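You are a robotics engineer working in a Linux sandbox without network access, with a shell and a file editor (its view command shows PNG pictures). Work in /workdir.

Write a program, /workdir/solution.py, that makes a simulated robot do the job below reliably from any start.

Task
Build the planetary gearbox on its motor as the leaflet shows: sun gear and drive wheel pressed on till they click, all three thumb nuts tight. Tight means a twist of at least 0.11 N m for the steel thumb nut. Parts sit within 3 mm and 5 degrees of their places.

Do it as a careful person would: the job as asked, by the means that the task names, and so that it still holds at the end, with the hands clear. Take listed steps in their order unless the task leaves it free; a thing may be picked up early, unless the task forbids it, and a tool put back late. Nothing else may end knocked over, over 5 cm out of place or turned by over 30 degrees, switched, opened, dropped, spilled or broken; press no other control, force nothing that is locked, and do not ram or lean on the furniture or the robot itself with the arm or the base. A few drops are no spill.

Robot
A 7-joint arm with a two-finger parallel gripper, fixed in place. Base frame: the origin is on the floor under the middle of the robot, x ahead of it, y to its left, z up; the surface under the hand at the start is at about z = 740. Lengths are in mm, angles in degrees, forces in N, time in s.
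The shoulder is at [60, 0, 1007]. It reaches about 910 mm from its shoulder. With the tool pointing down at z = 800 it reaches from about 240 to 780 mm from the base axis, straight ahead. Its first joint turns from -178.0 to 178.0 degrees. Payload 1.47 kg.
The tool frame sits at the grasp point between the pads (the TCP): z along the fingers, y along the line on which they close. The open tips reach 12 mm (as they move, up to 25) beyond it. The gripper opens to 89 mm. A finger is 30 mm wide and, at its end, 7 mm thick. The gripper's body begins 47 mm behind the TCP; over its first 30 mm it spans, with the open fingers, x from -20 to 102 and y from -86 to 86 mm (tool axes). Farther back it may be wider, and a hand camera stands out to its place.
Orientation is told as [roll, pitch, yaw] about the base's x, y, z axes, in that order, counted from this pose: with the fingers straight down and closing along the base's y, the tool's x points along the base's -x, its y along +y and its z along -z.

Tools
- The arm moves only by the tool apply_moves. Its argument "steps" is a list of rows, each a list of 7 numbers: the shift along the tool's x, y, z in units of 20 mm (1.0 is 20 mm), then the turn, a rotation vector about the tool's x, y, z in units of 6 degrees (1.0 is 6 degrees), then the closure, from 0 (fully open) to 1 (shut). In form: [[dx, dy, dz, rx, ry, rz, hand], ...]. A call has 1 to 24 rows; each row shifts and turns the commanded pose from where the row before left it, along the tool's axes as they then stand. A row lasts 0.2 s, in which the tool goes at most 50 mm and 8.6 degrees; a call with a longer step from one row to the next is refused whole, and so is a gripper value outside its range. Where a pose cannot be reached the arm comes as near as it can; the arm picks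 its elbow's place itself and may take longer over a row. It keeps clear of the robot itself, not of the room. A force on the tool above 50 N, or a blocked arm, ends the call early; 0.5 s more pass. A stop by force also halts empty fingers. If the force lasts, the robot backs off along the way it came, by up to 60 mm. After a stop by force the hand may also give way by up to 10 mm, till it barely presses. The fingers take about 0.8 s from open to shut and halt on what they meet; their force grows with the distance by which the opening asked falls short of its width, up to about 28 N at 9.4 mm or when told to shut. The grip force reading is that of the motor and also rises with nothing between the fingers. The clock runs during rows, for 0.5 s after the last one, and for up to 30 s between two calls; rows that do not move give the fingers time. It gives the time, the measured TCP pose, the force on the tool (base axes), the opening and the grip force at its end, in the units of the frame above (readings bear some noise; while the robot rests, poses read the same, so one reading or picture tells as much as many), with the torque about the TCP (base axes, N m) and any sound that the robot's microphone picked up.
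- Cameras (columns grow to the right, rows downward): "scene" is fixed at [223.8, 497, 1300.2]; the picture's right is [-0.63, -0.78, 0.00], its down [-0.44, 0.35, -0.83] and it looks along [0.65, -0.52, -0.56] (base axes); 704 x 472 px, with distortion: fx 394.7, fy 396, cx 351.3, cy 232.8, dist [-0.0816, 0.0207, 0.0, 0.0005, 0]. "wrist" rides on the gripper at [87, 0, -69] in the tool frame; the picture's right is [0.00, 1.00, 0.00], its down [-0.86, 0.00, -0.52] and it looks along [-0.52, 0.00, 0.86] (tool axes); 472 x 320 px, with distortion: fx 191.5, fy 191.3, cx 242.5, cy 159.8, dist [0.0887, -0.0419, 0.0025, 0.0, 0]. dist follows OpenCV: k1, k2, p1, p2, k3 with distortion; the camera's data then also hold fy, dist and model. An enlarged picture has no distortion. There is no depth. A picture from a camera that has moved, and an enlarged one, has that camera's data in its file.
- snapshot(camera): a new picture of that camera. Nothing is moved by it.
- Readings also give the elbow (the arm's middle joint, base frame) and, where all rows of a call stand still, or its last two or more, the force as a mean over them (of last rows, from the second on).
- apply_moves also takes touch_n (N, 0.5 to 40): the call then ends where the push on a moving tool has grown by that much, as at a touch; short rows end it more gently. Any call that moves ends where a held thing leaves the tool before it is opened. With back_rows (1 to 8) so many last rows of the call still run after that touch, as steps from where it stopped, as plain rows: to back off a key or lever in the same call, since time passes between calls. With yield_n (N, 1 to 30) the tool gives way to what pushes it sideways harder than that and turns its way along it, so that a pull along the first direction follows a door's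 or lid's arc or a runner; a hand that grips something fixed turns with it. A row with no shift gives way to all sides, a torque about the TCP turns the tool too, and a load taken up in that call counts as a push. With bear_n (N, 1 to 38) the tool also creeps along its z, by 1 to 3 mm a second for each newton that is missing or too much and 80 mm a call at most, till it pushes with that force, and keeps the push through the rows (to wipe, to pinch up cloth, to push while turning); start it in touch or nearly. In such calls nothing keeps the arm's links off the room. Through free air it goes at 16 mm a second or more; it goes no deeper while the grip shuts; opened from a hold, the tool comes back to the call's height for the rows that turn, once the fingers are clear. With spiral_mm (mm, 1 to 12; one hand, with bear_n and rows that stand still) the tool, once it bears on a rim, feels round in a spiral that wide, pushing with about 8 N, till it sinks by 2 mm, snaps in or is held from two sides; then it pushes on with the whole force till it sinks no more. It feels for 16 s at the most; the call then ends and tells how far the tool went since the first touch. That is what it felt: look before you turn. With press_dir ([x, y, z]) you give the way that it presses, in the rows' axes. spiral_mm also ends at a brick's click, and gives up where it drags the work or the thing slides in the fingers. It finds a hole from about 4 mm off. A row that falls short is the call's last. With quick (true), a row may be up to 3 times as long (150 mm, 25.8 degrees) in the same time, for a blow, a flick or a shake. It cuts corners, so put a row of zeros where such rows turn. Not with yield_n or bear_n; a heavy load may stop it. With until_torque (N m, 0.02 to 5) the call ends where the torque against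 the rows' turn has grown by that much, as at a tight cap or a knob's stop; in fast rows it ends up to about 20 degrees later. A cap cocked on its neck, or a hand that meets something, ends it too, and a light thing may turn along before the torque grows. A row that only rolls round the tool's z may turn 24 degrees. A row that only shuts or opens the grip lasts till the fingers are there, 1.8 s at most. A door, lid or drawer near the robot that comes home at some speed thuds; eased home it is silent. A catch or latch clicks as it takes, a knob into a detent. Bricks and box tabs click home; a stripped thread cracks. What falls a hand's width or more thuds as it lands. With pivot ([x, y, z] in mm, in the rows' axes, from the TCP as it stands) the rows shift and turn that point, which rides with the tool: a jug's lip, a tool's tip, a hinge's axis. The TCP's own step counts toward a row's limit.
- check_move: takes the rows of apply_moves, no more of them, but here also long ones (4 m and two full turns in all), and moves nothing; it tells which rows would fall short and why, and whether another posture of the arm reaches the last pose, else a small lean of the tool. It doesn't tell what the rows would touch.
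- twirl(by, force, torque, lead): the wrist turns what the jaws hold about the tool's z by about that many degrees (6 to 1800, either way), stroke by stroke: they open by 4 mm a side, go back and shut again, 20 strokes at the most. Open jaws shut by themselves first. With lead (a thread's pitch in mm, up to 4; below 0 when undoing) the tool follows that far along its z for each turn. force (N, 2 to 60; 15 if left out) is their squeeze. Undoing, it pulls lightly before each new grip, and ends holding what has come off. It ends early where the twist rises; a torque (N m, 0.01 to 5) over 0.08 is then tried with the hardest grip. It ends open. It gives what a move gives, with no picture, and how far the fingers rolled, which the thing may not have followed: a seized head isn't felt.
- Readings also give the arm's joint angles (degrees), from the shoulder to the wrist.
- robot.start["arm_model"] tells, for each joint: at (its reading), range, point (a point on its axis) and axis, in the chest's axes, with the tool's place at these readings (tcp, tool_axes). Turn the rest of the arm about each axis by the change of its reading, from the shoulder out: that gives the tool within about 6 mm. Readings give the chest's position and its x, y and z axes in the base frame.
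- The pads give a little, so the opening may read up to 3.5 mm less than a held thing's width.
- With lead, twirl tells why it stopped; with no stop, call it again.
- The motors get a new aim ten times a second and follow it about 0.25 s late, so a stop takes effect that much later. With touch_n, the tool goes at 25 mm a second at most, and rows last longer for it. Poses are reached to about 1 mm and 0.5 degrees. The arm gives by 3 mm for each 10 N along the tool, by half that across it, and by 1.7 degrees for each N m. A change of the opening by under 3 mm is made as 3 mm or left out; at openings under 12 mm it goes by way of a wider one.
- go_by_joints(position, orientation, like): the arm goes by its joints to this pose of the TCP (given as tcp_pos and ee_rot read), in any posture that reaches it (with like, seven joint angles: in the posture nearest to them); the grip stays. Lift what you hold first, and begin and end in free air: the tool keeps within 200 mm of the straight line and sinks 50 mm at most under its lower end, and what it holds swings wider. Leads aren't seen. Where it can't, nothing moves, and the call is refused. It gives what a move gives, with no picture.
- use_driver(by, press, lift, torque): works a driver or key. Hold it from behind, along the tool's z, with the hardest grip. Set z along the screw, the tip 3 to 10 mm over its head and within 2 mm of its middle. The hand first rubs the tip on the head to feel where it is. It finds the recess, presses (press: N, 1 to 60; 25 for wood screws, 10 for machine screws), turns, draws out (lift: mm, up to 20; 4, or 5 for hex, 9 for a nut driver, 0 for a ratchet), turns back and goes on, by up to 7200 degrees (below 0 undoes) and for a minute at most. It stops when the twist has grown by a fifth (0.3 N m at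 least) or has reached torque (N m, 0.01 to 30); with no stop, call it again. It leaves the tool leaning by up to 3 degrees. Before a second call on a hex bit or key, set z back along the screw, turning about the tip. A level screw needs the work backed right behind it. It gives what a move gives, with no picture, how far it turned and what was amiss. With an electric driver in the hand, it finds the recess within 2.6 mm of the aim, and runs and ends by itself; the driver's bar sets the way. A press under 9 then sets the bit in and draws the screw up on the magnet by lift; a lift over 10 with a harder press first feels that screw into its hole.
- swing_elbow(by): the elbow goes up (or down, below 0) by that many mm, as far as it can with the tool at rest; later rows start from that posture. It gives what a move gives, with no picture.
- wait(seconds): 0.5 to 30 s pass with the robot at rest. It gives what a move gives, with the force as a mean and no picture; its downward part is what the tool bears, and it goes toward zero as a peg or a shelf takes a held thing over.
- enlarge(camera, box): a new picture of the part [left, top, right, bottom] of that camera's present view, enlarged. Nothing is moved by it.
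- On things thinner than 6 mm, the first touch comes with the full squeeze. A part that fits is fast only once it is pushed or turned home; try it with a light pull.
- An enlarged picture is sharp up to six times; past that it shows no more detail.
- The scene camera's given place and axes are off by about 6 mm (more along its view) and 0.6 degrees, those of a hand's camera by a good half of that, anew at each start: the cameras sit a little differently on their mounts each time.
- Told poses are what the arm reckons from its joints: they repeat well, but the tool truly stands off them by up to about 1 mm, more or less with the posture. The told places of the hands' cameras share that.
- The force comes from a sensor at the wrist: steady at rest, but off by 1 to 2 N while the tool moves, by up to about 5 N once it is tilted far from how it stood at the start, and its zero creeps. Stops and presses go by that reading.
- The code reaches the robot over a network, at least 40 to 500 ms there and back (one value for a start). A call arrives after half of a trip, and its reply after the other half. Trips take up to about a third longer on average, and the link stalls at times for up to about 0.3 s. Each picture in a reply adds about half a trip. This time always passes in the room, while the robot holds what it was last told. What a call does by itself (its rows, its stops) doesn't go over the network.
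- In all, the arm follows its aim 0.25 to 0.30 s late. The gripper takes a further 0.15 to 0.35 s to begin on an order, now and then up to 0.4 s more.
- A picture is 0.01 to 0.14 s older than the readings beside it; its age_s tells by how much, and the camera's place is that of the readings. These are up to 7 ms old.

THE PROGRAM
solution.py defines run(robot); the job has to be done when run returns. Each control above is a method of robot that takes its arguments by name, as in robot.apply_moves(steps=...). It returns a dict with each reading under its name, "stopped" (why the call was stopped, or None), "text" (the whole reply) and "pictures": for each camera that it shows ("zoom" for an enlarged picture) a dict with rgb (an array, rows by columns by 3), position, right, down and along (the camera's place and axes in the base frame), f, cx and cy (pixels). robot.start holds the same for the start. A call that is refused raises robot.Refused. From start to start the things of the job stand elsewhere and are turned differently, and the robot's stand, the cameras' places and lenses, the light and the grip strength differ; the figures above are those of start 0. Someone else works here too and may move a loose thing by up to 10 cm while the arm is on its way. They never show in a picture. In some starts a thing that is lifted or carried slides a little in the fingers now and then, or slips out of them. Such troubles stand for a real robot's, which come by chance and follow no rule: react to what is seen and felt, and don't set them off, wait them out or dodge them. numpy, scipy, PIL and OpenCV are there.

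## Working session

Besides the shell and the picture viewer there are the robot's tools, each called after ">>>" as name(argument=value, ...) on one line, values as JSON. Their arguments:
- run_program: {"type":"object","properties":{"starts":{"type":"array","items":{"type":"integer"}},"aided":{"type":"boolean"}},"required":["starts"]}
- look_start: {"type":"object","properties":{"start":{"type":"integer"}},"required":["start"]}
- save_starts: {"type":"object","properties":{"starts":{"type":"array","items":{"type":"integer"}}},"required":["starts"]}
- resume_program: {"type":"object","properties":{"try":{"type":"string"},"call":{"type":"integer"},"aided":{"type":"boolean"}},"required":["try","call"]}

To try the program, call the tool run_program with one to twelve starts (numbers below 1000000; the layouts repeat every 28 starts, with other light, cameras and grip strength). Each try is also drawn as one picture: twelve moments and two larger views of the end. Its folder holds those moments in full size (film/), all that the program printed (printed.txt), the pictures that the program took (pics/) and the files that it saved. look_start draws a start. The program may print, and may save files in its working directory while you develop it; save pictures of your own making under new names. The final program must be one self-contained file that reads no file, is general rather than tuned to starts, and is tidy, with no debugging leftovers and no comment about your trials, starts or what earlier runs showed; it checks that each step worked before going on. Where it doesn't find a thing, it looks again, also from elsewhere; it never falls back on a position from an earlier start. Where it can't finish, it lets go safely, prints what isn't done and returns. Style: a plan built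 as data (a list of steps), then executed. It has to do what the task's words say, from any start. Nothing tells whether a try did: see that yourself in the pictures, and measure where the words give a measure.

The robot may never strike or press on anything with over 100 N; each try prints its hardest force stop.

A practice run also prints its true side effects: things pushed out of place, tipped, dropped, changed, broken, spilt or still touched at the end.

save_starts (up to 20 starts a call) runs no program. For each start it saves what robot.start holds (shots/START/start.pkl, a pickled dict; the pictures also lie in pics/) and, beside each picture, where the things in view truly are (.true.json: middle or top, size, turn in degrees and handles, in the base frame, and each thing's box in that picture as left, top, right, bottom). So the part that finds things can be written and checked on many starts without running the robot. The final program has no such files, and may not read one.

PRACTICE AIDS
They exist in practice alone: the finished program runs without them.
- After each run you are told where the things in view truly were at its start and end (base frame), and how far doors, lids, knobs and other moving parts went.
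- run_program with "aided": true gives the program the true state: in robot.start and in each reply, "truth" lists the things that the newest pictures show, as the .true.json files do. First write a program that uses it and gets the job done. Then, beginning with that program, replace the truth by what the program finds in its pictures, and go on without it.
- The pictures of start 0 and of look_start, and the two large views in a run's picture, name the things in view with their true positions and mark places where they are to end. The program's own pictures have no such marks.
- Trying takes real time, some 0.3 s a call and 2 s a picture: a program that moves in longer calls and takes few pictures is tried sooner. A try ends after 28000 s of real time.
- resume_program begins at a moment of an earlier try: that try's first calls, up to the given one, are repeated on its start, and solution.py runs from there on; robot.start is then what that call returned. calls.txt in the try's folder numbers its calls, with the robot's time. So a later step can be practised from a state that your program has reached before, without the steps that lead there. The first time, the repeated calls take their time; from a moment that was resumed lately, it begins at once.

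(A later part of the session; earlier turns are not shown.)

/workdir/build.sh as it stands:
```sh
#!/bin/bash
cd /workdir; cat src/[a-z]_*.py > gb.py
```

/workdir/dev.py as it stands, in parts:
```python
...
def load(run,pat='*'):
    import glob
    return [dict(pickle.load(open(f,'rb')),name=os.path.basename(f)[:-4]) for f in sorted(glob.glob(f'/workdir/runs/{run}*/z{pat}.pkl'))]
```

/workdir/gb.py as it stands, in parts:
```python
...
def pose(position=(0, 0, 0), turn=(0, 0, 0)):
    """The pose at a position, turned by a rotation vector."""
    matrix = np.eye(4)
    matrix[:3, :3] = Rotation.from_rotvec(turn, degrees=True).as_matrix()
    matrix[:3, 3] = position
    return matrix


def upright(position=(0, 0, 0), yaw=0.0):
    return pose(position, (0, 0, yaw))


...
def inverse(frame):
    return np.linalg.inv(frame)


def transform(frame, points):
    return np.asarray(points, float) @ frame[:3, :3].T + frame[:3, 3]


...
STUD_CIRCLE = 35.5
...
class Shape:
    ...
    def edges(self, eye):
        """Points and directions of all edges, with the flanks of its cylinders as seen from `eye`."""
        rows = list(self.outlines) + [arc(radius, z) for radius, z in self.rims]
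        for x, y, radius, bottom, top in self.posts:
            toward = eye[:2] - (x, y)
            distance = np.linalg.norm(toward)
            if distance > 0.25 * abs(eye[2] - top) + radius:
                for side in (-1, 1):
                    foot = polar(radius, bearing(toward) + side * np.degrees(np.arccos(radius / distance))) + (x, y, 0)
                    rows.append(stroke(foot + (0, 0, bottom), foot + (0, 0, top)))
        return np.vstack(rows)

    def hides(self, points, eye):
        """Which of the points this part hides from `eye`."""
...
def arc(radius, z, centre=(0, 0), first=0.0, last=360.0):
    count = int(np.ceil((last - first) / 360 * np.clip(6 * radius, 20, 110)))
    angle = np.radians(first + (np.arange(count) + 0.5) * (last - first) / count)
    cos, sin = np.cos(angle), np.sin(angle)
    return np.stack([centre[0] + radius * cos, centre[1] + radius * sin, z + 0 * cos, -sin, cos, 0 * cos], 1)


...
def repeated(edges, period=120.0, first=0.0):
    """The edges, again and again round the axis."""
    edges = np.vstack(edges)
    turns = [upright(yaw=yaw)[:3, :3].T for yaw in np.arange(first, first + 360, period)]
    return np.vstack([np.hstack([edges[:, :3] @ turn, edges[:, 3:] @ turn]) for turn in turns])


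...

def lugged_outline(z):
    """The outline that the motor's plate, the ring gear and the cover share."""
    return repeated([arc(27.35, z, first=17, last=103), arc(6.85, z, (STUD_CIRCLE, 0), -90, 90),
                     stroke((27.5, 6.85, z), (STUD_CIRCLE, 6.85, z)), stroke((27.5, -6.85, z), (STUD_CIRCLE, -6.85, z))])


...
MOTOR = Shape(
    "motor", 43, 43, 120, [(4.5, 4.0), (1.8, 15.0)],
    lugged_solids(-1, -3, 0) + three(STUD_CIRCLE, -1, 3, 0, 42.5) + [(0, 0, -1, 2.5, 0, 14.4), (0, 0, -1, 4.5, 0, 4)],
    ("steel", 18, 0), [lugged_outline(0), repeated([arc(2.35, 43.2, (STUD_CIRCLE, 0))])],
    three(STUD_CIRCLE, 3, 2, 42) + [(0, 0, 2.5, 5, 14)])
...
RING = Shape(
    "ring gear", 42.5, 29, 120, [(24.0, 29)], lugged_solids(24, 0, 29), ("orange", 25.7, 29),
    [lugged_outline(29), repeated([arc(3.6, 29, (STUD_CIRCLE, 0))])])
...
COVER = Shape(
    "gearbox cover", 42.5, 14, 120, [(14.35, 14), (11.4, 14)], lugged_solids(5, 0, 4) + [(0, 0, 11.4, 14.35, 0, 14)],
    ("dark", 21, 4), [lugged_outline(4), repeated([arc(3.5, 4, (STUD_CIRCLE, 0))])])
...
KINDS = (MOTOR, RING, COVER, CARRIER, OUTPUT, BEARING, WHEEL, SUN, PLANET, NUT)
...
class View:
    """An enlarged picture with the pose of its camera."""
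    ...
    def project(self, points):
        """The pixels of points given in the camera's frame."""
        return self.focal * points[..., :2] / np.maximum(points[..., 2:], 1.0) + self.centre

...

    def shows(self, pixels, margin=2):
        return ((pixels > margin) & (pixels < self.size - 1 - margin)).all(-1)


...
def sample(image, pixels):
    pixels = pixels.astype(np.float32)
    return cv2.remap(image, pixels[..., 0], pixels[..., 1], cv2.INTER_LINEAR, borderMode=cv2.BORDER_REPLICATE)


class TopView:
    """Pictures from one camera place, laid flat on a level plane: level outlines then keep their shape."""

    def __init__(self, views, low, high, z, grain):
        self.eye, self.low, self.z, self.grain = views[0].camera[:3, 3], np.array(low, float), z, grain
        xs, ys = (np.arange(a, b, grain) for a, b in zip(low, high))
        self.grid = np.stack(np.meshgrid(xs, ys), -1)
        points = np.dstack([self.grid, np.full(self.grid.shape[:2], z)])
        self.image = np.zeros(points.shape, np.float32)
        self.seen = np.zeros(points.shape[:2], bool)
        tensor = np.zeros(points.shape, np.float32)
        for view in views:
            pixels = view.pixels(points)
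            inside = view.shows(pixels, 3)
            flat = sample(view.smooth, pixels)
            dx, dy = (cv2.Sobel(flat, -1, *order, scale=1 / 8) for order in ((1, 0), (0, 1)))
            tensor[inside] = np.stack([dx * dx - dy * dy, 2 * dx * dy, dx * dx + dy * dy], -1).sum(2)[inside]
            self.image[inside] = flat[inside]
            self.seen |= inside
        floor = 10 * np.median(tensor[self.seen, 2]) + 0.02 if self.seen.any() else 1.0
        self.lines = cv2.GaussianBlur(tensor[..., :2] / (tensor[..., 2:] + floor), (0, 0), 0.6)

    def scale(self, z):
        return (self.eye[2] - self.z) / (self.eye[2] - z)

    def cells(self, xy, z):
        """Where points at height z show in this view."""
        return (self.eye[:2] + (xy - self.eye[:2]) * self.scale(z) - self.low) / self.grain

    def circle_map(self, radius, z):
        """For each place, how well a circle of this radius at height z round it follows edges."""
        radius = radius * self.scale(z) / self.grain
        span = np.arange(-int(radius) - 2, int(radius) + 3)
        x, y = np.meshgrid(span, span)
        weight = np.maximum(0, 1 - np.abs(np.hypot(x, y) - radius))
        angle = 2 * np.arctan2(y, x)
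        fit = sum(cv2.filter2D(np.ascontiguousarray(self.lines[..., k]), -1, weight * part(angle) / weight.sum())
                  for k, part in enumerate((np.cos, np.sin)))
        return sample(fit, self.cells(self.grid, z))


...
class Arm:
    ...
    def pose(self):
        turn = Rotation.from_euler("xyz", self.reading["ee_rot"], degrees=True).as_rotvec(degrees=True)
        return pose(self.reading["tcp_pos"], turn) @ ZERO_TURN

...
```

View /workdir/tmp/a.png

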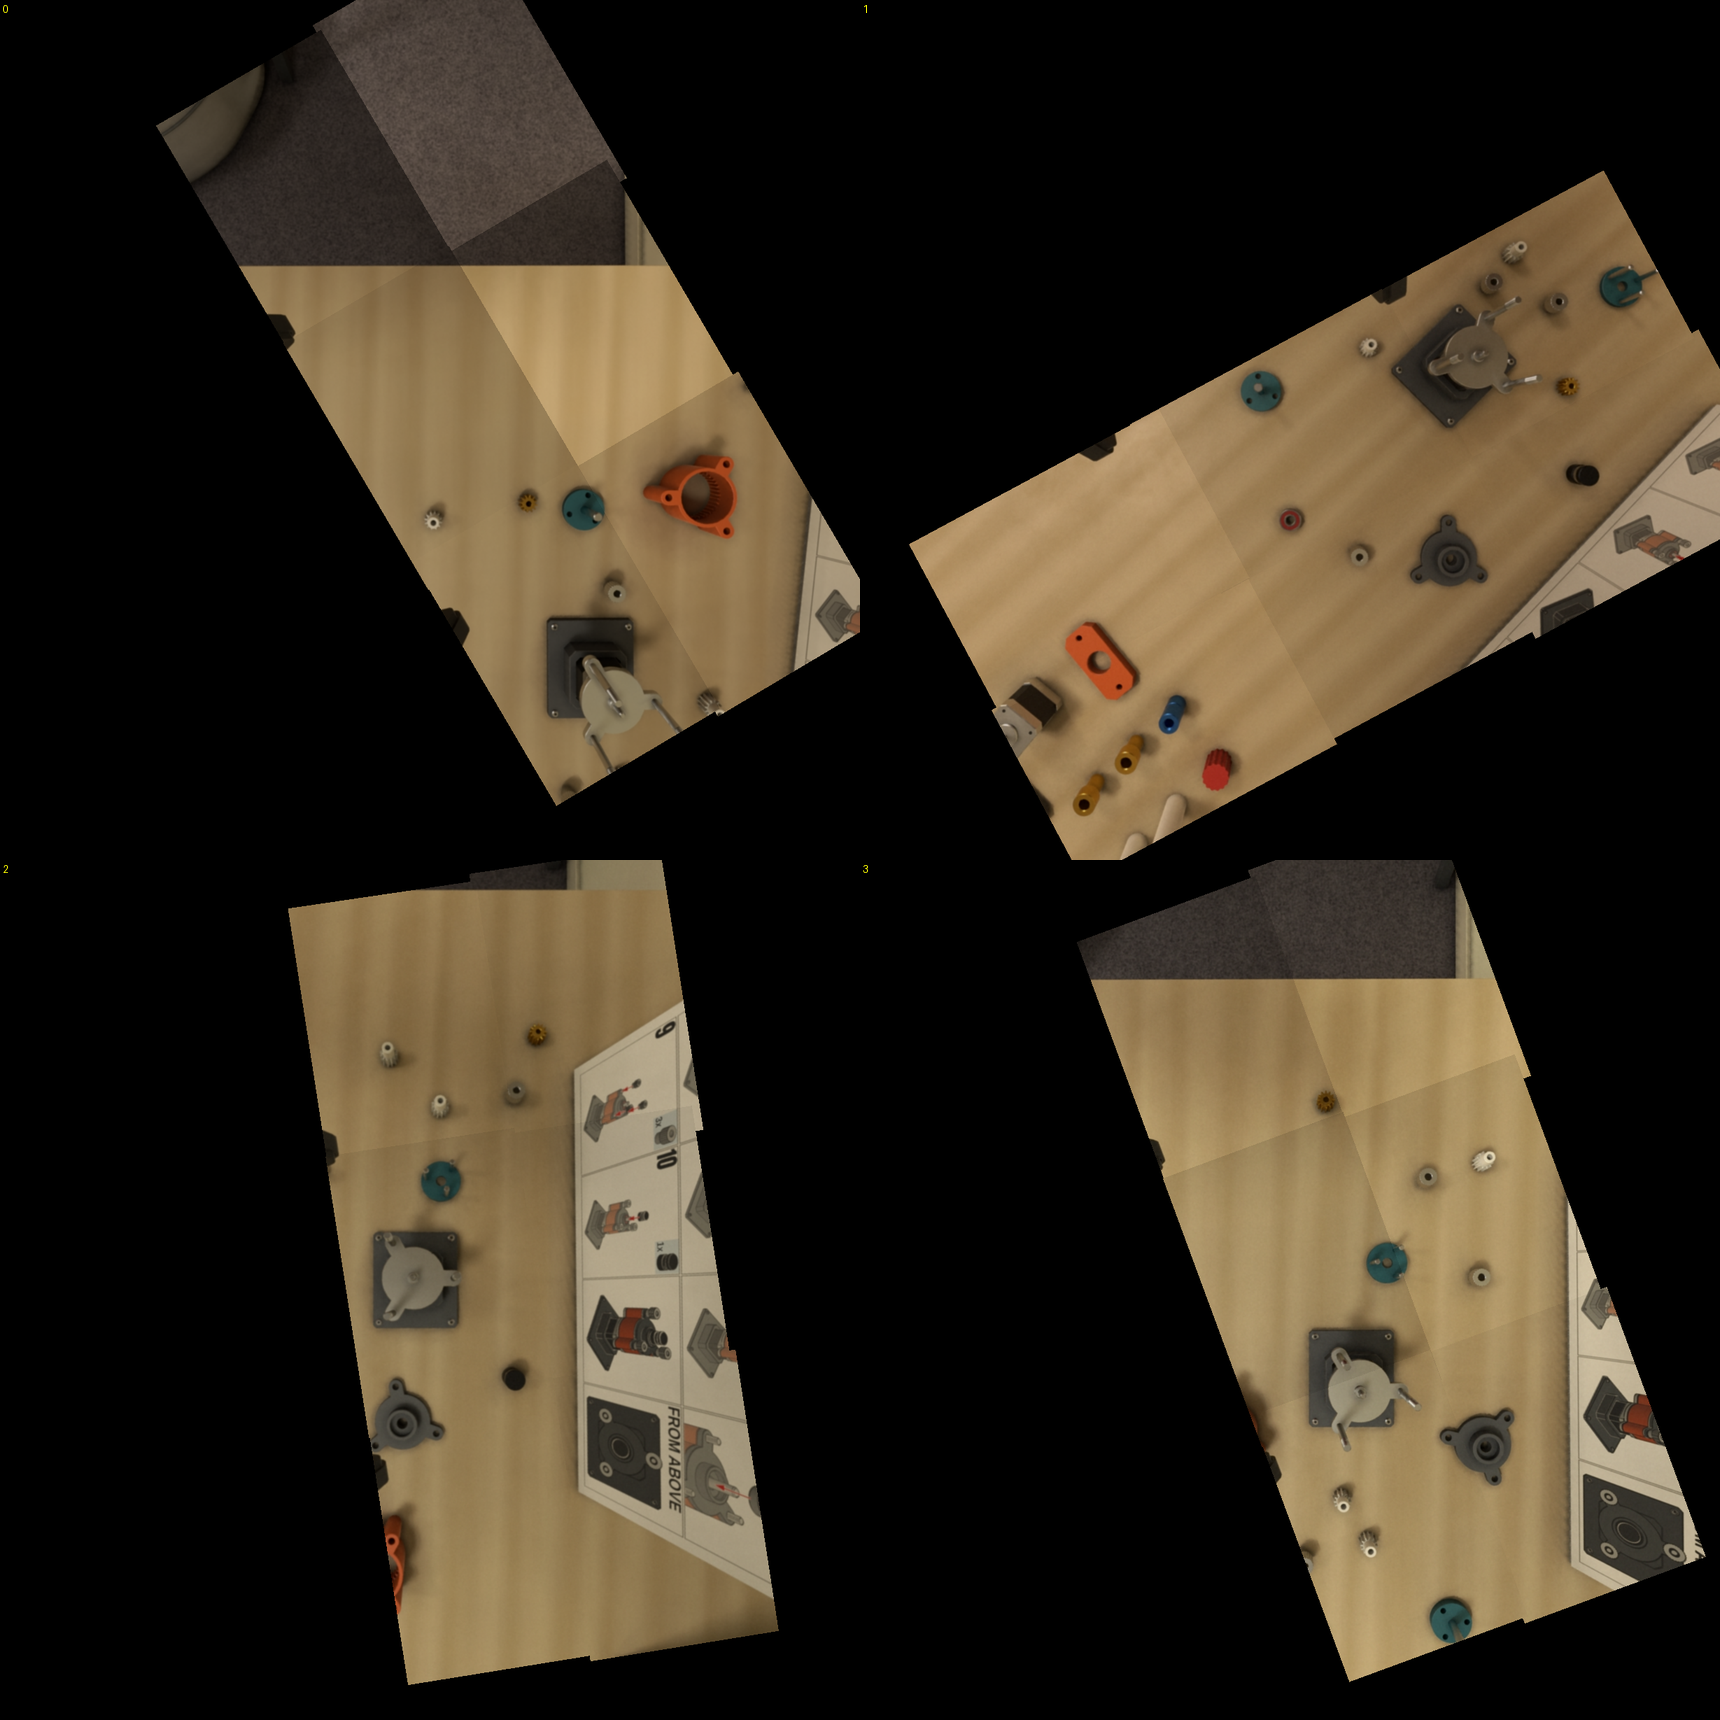

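```bash
cd /workdir/src; python3 - <<'EOF'
t=open('c_vision.py').read()
i=t.index('class TopView')
t=t[:i]+'''class TopView:
    """Pictures from one camera place, laid flat on a level plane, where level circles show as circles."""

    def __init__(self, views, low, high, z, grain):
        self.eye, self.low, self.z, self.grain = views[0].camera[:3, 3], np.array(low, float), z, grain
        self.size = np.ceil((np.array(high) - low) / grain).astype(int)
        self.image = np.zeros((*self.size[::-1], 3), np.float32)
        tensor = np.zeros_like(self.image)
        for view in views:
            corners = (view.on_plane(view.corners(), z)[:, :2] - self.low) / grain
            first, last = np.clip([corners.min(0), corners.max(0)], 0, self.size).astype(int)
            if min(last - first) < 4:
                continue
            plane = np.array([[grain, 0, low[0] + grain * first[0]], [0, grain, low[1] + grain * first[1]], [0, 0, z],
                              [0, 0, 1]])
            lens = np.array([[view.focal, 0, view.centre[0]], [0, view.focal, view.centre[1]], [0, 0, 1]])
            excess = grain * view.focal / (self.eye[2] - z)
            source = cv2.GaussianBlur(view.smooth, (0, 0), 0.4 * excess) if excess > 1.5 else view.smooth
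            flat = cv2.warpPerspective(source, lens @ inverse(view.camera)[:3] @ plane, tuple(last - first),
                                       flags=cv2.INTER_LINEAR | cv2.WARP_INVERSE_MAP, borderValue=(-1e3,) * 3)
            inside = cv2.erode(flat[..., 0], np.ones((5, 5)))[..., None] >= 0
            dx, dy = (cv2.Sobel(flat, -1, *order, scale=1 / 8) for order in ((1, 0), (0, 1)))
            xx, yy, xy = (np.einsum("ijk,ijk->ij", *pair) for pair in ((dx, dx), (dy, dy), (dx, dy)))
            window = np.s_[first[1]:last[1], first[0]:last[0]]
            np.copyto(tensor[window], np.dstack([xx - yy, 2 * xy, xx + yy]), where=inside)
            np.copyto(self.image[window], flat, where=inside)
        strengths = tensor[::3, ::3, 2]
        floor = 0.03 + (8 * np.percentile(strengths[strengths > 0], 30) if strengths.any() else 0)
        self.lines = [cv2.GaussianBlur(tensor[..., k] / (tensor[..., 2] + floor), (0, 0), 0.7) for k in (0, 1)]

    def scale(self, z):
        return (self.eye[2] - self.z) / (self.eye[2] - z)

    def cells(self, points):
        """Where points show in this view."""
        return (self.eye[:2] + (points[..., :2] - self.eye[:2]) * self.scale(points[..., 2:]) - self.low) / self.grain

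    def circle_fit(self, radius, z):
        """For each cell, how well a circle at height z over it runs along edges."""
        scale = self.scale(z)
        radius = radius * scale / self.grain
        x, y = np.meshgrid(*[np.arange(-int(radius) - 2, int(radius) + 3)] * 2)
        weight = np.maximum(0, 1 - np.abs(np.hypot(x, y) - radius))
        fit = sum(cv2.filter2D(lines, -1, weight * part(2 * np.arctan2(y, x)) / weight.sum())
                  for lines, part in zip(self.lines, (np.cos, np.sin)))
        mapping = np.column_stack([scale * np.eye(2), self.cells(np.array([*self.low, z]))])
        return cv2.warpAffine(fit, mapping, tuple(self.size), flags=cv2.INTER_LINEAR | cv2.WARP_INVERSE_MAP)

    def candidates(self, shape, z, count):
        """The places where the circles of a shape standing at height z fit best, as (score, position)."""
        fit = np.mean([self.circle_fit(radius, z + rise) for radius, rise in shape.rims], 0)
        rows, columns = np.nonzero((fit >= cv2.dilate(fit, np.ones((7, 7)))) & (fit > 0.12))
        best = np.argsort(-fit[rows, columns])[:count]
        return [(fit[rows[k], columns[k]], np.array([*(self.low + self.grain * np.array([columns[k], rows[k]])), z]))
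                for k in best]

    def best_yaw(self, shape, position):
        """The yaw at which the outlines of a shape at this position run along edges best, and how well."""
        if not shape.period:
            return 0.0, 0.0
        edges = np.vstack(shape.outlines)
        yaws = np.arange(0, shape.period, 1.0)
        turn = np.exp(1j * np.radians(yaws))[:, None]
        flat, along = (edges[:, 0] + 1j * edges[:, 1]) * turn, (edges[:, 3] + 1j * edges[:, 4]) * turn
        cells = self.cells(np.dstack([flat.real, flat.imag, edges[:, 2] + 0 * flat.real]) + position)
        fit = -(sample(self.lines[0], cells) * (along ** 2).real + sample(self.lines[1], cells) * (along ** 2).imag).mean(1)
        return yaws[fit.argmax()], fit.max()

    def colour(self, position, radius, z):
        """The median colour on a circle, as logarithms of red, green and blue."""
        colours = sample(self.image, self.cells(arc(radius, z)[None, :, :3] + position))[0]
        colours = colours[colours[:, 0] > 0]
        return 2 * np.log(np.median(colours, 0) + 1) if len(colours) else np.zeros(3)

    def tint(self, shape, position):
        """The colour of a shape's top against the table round it: brightness, red over green, green over blue."""
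        table = self.colour(np.array([*position[:2], self.z]), shape.radius + 14, 0)
        red, green, blue = self.colour(position, *shape.paint[1:]) - table
        return np.array([green, red - green, green - blue])


@dataclass
class Sight:
    """A shape in a picture.  `place` gives its pose in the camera's frame from the numbers that are sought."""
    view: View
    shape: Shape
    place: callable
    blockers: list = field(default_factory=list)    # (shape, pose in the base frame) of what may hide it

    def match(self, numbers, width):
        """The visible edge points, each with the picture's edge within `width` of it and that edge's strength."""
        view, frame = self.view, self.place(numbers)
        eye = inverse(frame)[:3, 3]
        edges = self.shape.edges(eye)
        points = transform(frame, edges[:, :3])
        visible = view.shows(view.project(points), 4) & ~self.shape.hides(edges[:, :3], eye)
        for blocker, where in self.blockers:
            into = inverse(where) @ view.camera
            visible &= ~blocker.hides(transform(into, points), into[:3, 3])
        edges, points = edges[visible], points[visible]
        if len(edges) == 0:
            return np.zeros((0, 3)), np.zeros((0, 2)), np.zeros((0, 2)), np.zeros(0), np.zeros(0)
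        pixels = view.project(points)
        along = view.project(points + 0.01 * edges[:, 3:] @ frame[:3, :3].T) - pixels
        along /= np.linalg.norm(along, axis=1, keepdims=True) + 1e-12
        across = along[:, ::-1] * (1, -1)
        sharpness = view.focal / points[:, 2]
        reach = max(1.5, width * np.median(sharpness))
        offsets = np.arange(-np.ceil(reach) - 1.5, np.ceil(reach) + 1.6, 0.5)
        probes = pixels[:, None] + across[:, None] * offsets[:, None]
        profile = sum(sample(view.smooth, probes + k * along[:, None]) for k in (-1.2, 0, 1.2)) / 3
        slope = np.linalg.norm(profile[:, 4:] - profile[:, :-4], axis=2)
        before, here, after = slope[:, :-2], slope[:, 1:-1], slope[:, 2:]
        merit = np.where((here >= before) & (here > after), np.sqrt(here), 0) * np.exp(-(offsets[3:-3] / reach) ** 2)
        pick = np.arange(len(edges)), merit.argmax(1)
        bend = np.minimum(before[pick] - 2 * here[pick] + after[pick], -1e-6)
        offset = offsets[3:-3][pick[1]] + np.clip(0.25 * (before[pick] - after[pick]) / bend, -0.5, 0.5)
        strength = np.clip(here[pick] / EDGE_CONTRAST - 0.4, 0, 1) * (merit[pick] > 0)
        return edges[:, :3], pixels + across * offset[:, None], across, strength, sharpness

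    def misfit(self, numbers, match):
        """By how many mm each edge point misses its edge in the picture."""
        points, found, across, _, sharpness = match
        return ((self.view.project(transform(self.place(numbers), points)) - found) * across).sum(1) / sharpness

    def quality(self, numbers):
        """The share of the visible outline that lies on edges of the picture."""
        match = self.match(numbers, 0.4)
        close = np.abs(self.misfit(numbers, match)) < 0.15 + 0.5 / match[4]
        return (close * np.sqrt(match[3])).sum() / max(len(close), 30)


EDGE_CONTRAST = 0.7


def refine(sights, numbers, spreads, widths=(1.2, 0.7, 0.4, 0.3, 0.3)):
    """The numbers for which the shapes' edges lie on those of the pictures; `spreads` hold them near their start."""
    start = numbers = np.array(numbers, float)
    stiffness = np.diag(1 / np.array(spreads, float) ** 2)
    for width in widths:
        matches = [sight.match(numbers, width) for sight in sights]
        strength = np.concatenate([match[3] for match in matches])

        def misfits(values):
            return np.concatenate([sight.misfit(values, match) for sight, match in zip(sights, matches)])

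        error = misfits(numbers)
        slopes = np.transpose([misfits(numbers + 0.01 * unit) - error for unit in np.eye(len(numbers))]) / 0.01
        change = np.zeros(len(numbers))
        for _ in range(6):
            weight = strength / (1 + ((error + slopes @ change) / (0.4 * width)) ** 2) / 0.3 ** 2
            change = -np.linalg.solve(slopes.T * weight @ slopes + stiffness,
                                      slopes.T * weight @ error + stiffness @ (numbers - start))
        numbers = numbers + change
    return numbers


@dataclass
class Found:
    shape: Shape
    pose: np.ndarray
    quality: float


def fit(views, shape, guess, blockers=(), shift=(3, 3, 0.01), turn=(0.01, 0.01, 5), **options):
    """The pose of a shape near the guess; `shift` and `turn` tell how far off the guess may be, in its own axes."""
    def moved(numbers):
        return guess @ pose(numbers[:3], numbers[3:])

    sights = [Sight(view, shape, lambda numbers, into=inverse(view.camera): into @ moved(numbers), list(blockers))
              for view in views]
    numbers = refine(sights, np.zeros(6), [*shift, *turn[:2], turn[2] if shape.period else 0.01], **options)
    return Found(shape, moved(numbers), min(sight.quality(numbers) for sight in sights))


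def search(view, shape, position, reach, table, blockers=(), slack=0.01):
    """The upright shape that fits best within `reach` of a position, or None; its height may be off by `slack`."""
    position = np.array(position, float)
    eye = view.camera[:3, 3]
    lift = shape.height * np.linalg.norm(position[:2] - eye[:2]) / (eye[2] - position[2] - shape.height)
    half = reach + 1.4 * shape.radius + 16 + lift
    grain = max(0.2, 0.15 * slack, half / 260, 0.9 * np.linalg.norm(eye - position) / view.focal)
    top = TopView([view], position[:2] - half, position[:2] + half, position[2], grain)
    options = []
    for _, place in top.candidates(shape, position[2], 12):
        if np.linalg.norm(place - position) <= reach and len(options) < 3 and (
                table is None or painted(shape, top.tint(shape, place))):
            options.append(fit([view], shape, upright(place, top.best_yaw(shape, place)[0]), blockers, (3, 3, slack)))
    return max(options, key=lambda found: found.quality, default=None)


PAINTS = {}


def painted(shape, tint):
    low, high = PAINTS.get(shape.paint[0], (-9, 9))
    return bool(np.all((tint > low) & (tint < high)))
'''
t=t.replace('''    def shows(self''','''    def corners(self):
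        return np.array([[0, 0], [1, 0], [1, 1], [0, 1]]) * self.size

    def on_plane(self, pixels, z):
        """The points of a level plane that these pixels show; for rays near the horizon, points far out."""
        rays = np.column_stack([(pixels - self.centre) / self.focal, np.ones(len(pixels))]) @ self.camera[:3, :3].T
        return self.camera[:3, 3] + rays * (z - self.camera[2, 3]) / np.minimum(rays[:, 2:], -0.2)

    def shows(self''')
open('c_vision.py','w').write(t)
t=open('b_shapes.py').read()
t=t.replace('''"motor", 43, 43, 120, [(4.5, 4.0), (1.8, 15.0)],''','''"motor", 62, 43, 120, [(27.35, 0)],''')
t=t.replace('''[lugged_outline(0), repeated([arc(2.35, 43.2, (STUD_CIRCLE, 0))])]''','''[lug_outline(0), repeated([arc(2.35, 43.2, (STUD_CIRCLE, 0))]), arc(1.8, 15)]''')
t=t.replace('lugged_outline','lug_outline').replace('''    """The outline that the motor's plate, the ring gear and the cover share."""
    return repeated([arc(27.35, z, first=17, last=103), arc(6.85''','''    """The three lugs that the motor's plate, the ring gear and the cover share."""
    return repeated([arc(6.85''')
t=t.replace('[(24.0, 29)], lugged','[(24.0, 29), (27.35, 29)], lugged').replace('[(14.35, 14), (11.4, 14)]','[(27.35, 4), (14.35, 14), (11.4, 14)]')
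t=t.replace('''        rows = list(self.outlines) + [arc(radius, z) for radius, z in self.rims]
''','''        rows = list(self.outlines) + [arc(radius, z) for radius, z in self.rims]
''')
open('b_shapes.py','w').write(t)
EOF
cd ..; ./build.sh; cat > t2.py <<'EOF'
from gb import *; import pickle,glob,time,json
NAME={'filament drive wheel':'drive wheel'}
stats={k.name:([],[]) for k in KINDS}
for f in sorted(glob.glob('runs/006_start*/survey.pkl')):
  SS=pickle.load(open(f,'rb'))
  truth={(t['name'],tuple(t['centre'])):t for S in SS for t in S['truth']}
  for S in SS:
    V=[View(p,np.eye(4)) for p in S['pics']]
    c=np.vstack([v.on_plane(v.corners(),740) for v in V])[:,:2];t=time.time()
    tv=TopView(V,c.min(0),c.max(0),740,0.75);t1=time.time()-t
    for k in KINDS:
        for sc,p in tv.candidates(k,740+(48.5 if k is MOTOR else 0),6):
            tr=[n for (n,c),t in truth.items() if np.hypot(c[0]-p[0],c[1]-p[1])<9]
            good=any(NAME.get(n,n)==k.name for n in tr)
            stats[k.name][0 if good else 1].append((round(float(sc),2),tv.tint(k,p).round(2).tolist(),round(float(tv.best_yaw(k,p)[1]),2),tr[:1] if not good else '',p[:2].astype(int).tolist() if k is MOTOR else ''))
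  print(t1,time.time()-t)
for k,(g,b) in stats.items():
    g.sort(key=lambda x:x[0]);b.sort(key=lambda x:-x[0])
    print(k,len(g),'true scores',[x[0] for x in g][:8], 'yawfit',[x[2] for x in g][:8])
    if g:
        T=np.array([x[1] for x in g]);print('   tint',T.min(0),T.max(0))
    print('   false',*b[:(12 if k=='motor' else 4)],sep='\n      ')
EOF
python3 t2.py
```

```text
0.11191177368164062 2.0718865394592285
0.09486794471740723 1.9505727291107178
0.09376192092895508 1.906156301498413
0.09956049919128418 2.0000412464141846
motor 0 true scores [] yawfit []
   false
      (0.66, [-0.10000000149011612, -0.09000000357627869, -0.1899999976158142], 0.45, [], [596, 95])
      (0.66, [-0.10999999940395355, -0.07999999821186066, -0.11999999731779099], 0.41, [], [696, 47])
      (0.63, [0.019999999552965164, -0.09000000357627869, -0.15000000596046448], 0.38, [], [644, 104])
      (0.61, [0.029999999329447746, -0.10000000149011612, -0.15000000596046448], 0.36, [], [493, -425])
      (0.53, [0.07999999821186066, -0.10000000149011612, -0.10999999940395355], 0.28, [], [699, 48])
      (0.52, [-0.27000001072883606, -0.05999999865889549, -0.11999999731779099], 0.58, [], [645, 104])
      (0.51, [-0.20999999344348907, -0.05000000074505806, -0.11999999731779099], 0.43, [], [488, -429])
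      (0.51, [-0.14000000059604645, -0.09000000357627869, -0.10000000149011612], -0.04, [], [583, -421])
      (0.5, [-0.4300000071525574, -0.6700000166893005, -0.3100000023841858], 0.06, [], [582, -502])
      (0.47, [-0.949999988079071, 0.23000000417232513, 0.10000000149011612], 0.09, [], [562, -177])
      (0.46, [-0.4300000071525574, -0.6600000262260437, -0.2800000011920929], 0.07, [], [585, -521])
      (0.46, [-0.03999999910593033, -0.10999999940395355, -0.12999999523162842], -0.0, [], [529, -434])
ring gear 3 true scores [0.51, 0.77, 0.77] yawfit [0.16, 0.85, 0.85]
   tint [-0.50999999  0.12        0.23999999] [-0.40000001  0.56        0.43000001]
   false
      (0.76, [-0.44999998807907104, 0.550000011920929, 0.27000001072883606], 0.85, [], '')
      (0.5, [-0.5600000023841858, -0.10999999940395355, -0.2199999988079071], 0.55, [], '')
      (0.47, [-0.6000000238418579, -0.11999999731779099, -0.25], 0.48, [], '')
      (0.45, [-0.6299999952316284, -0.10999999940395355, -0.20999999344348907], 0.46, [], '')
gearbox cover 3 true scores [0.69, 0.73, 0.76] yawfit [0.72, 0.81, 0.79]
   tint [-0.75999999 -0.13       -0.23999999] [-0.62 -0.11 -0.23]
   false
      (0.72, [-0.6600000262260437, -0.12999999523162842, -0.25999999046325684], 0.72, [], '')
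      (0.72, [-0.6100000143051147, -0.14000000059604645, -0.25999999046325684], 0.65, [], '')
      (0.71, [-0.550000011920929, -0.12999999523162842, -0.25999999046325684], 0.72, [], '')
      (0.7, [-0.7099999785423279, -0.11999999731779099, -0.23000000417232513], 0.69, [], '')
planet carrier 8 true scores [0.73, 0.74, 0.74, 0.76, 0.77, 0.78, 0.79, 0.83] yawfit [0.25, 0.35, 0.22, 0.26, 0.21, 0.32, 0.35, 0.35]
   tint [-0.63       -0.69999999 -0.33000001] [-0.55000001 -0.58999997 -0.28999999]
   false
      (0.71, [-0.6000000238418579, -0.7099999785423279, -0.3199999928474426], 0.11, [], '')
      (0.69, [-0.6899999976158142, -0.11999999731779099, -0.23999999463558197], 0.1, ['gearbox cover'], '')
      (0.68, [-0.75, -0.11999999731779099, -0.23999999463558197], 0.1, ['gearbox cover'], '')
      (0.62, [-0.8399999737739563, -0.12999999523162842, -0.25999999046325684], 0.04, ['gearbox cover'], '')
output carrier 7 true scores [0.4, 0.44, 0.58, 0.64, 0.71, 0.82, 0.86] yawfit [0.78, 0.06, 0.73, 0.55, 0.6, 0.55, 0.8]
   tint [-0.56999999 -0.69       -0.31999999] [-0.41999999 -0.52999997 -0.27000001]
   false
      (0.63, [-0.5299999713897705, -0.5899999737739563, -0.3100000023841858], 0.14, ['planet carrier'], '')
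      (0.55, [-0.46000000834465027, 0.5600000023841858, 0.41999998688697815], 0.1, [], '')
      (0.54, [-0.5899999737739563, -0.10999999940395355, -0.25], 0.07, [], '')
      (0.53, [-0.5299999713897705, -0.6800000071525574, -0.3100000023841858], 0.07, ['planet carrier'], '')
output bearing 5 true scores [0.73, 0.75, 0.76, 0.77, 0.82] yawfit [0.0, 0.0, 0.0, 0.0, 0.0]
   tint [-1.11000001  0.70999998 -0.13      ] [-1.03999996  0.79000002 -0.1       ]
   false
      (0.76, [-0.38999998569488525, 0.18000000715255737, 0.7900000214576721], 0.0, [], '')
      (0.76, [-0.6000000238418579, -0.6499999761581421, -0.6700000166893005], 0.0, [], '')
      (0.76, [-0.27000001072883606, 0.17000000178813934, 0.7900000214576721], 0.0, [], '')
      (0.76, [-0.2199999988079071, 0.17000000178813934, 0.7900000214576721], 0.0, ['brass bushing'], '')
drive wheel 7 true scores [0.56, 0.79, 0.81, 0.84, 0.84, 0.89, 0.94] yawfit [0.0, 0.0, 0.0, 0.0, 0.0, 0.0, 0.0]
   tint [-1.57000005 -0.1        -0.23999999] [-1.22000003 -0.02       -0.07      ]
   false
      (0.9, [0.1899999976158142, -0.4099999964237213, -0.3499999940395355], 0.0, ['motor strap'], '')
      (0.89, [0.1599999964237213, -0.4399999976158142, -0.41999998688697815], 0.0, [], '')
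      (0.87, [0.20999999344348907, -0.4300000071525574, -0.3700000047683716], 0.0, ['motor strap'], '')
      (0.85, [-0.7300000190734863, -0.6700000166893005, -0.6700000166893005], 0.0, ['shaft coupler'], '')
sun gear 4 true scores [0.7, 0.75, 0.78, 0.8] yawfit [0.11, 0.18, 0.08, 0.05]
   tint [-0.74000001  0.15000001  0.75999999] [-0.27000001  0.20999999  0.91000003]
   false
      (0.89, [-0.3199999928474426, 0.49000000953674316, 0.25], -0.34, [], '')
      (0.89, [0.30000001192092896, -0.07999999821186066, -0.18000000715255737], -0.05, ['planet gear'], '')
      (0.88, [-0.3199999928474426, 0.4699999988079071, 0.25999999046325684], -0.32, [], '')
      (0.88, [0.25999999046325684, -0.07999999821186066, -0.17000000178813934], -0.03, ['planet gear'], '')
planet gear 20 true scores [0.73, 0.74, 0.74, 0.76, 0.77, 0.77, 0.77, 0.77] yawfit [-0.13, 0.31, 0.15, -0.02, -0.05, -0.04, 0.05, 0.28]
   tint [ 0.25999999 -0.11       -0.23      ] [ 0.37 -0.08 -0.16]
   false
      (0.75, [0.25, -0.10999999940395355, -0.18000000715255737], 0.05, [], '')
      (0.74, [-0.09000000357627869, 0.3799999952316284, 0.07999999821186066], -0.01, [], '')
      (0.73, [0.11999999731779099, -0.019999999552965164, -0.03999999910593033], 0.19, [], '')
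      (0.72, [-0.3499999940395355, 0.5, 0.25], -0.35, [], '')
steel thumb nut 16 true scores [0.54, 0.58, 0.58, 0.62, 0.62, 0.62, 0.64, 0.65] yawfit [0.0, 0.0, 0.0, 0.0, 0.0, 0.0, 0.0, 0.0]
   tint [-0.40000001 -0.09       -0.19      ] [ 0.03 -0.02 -0.09]
   false
      (0.81, [-0.6700000166893005, -0.6899999976158142, -0.7099999785423279], 0.0, ['shaft coupler'], '')
      (0.78, [-0.7599999904632568, 0.3799999952316284, -0.1599999964237213], 0.0, ['output bearing'], '')
      (0.77, [-0.7699999809265137, 0.4099999964237213, -0.14000000059604645], 0.0, ['output bearing'], '')
      (0.77, [-0.5799999833106995, -0.699999988079071, -0.6499999761581421], 0.0, ['shaft coupler'], '')
```

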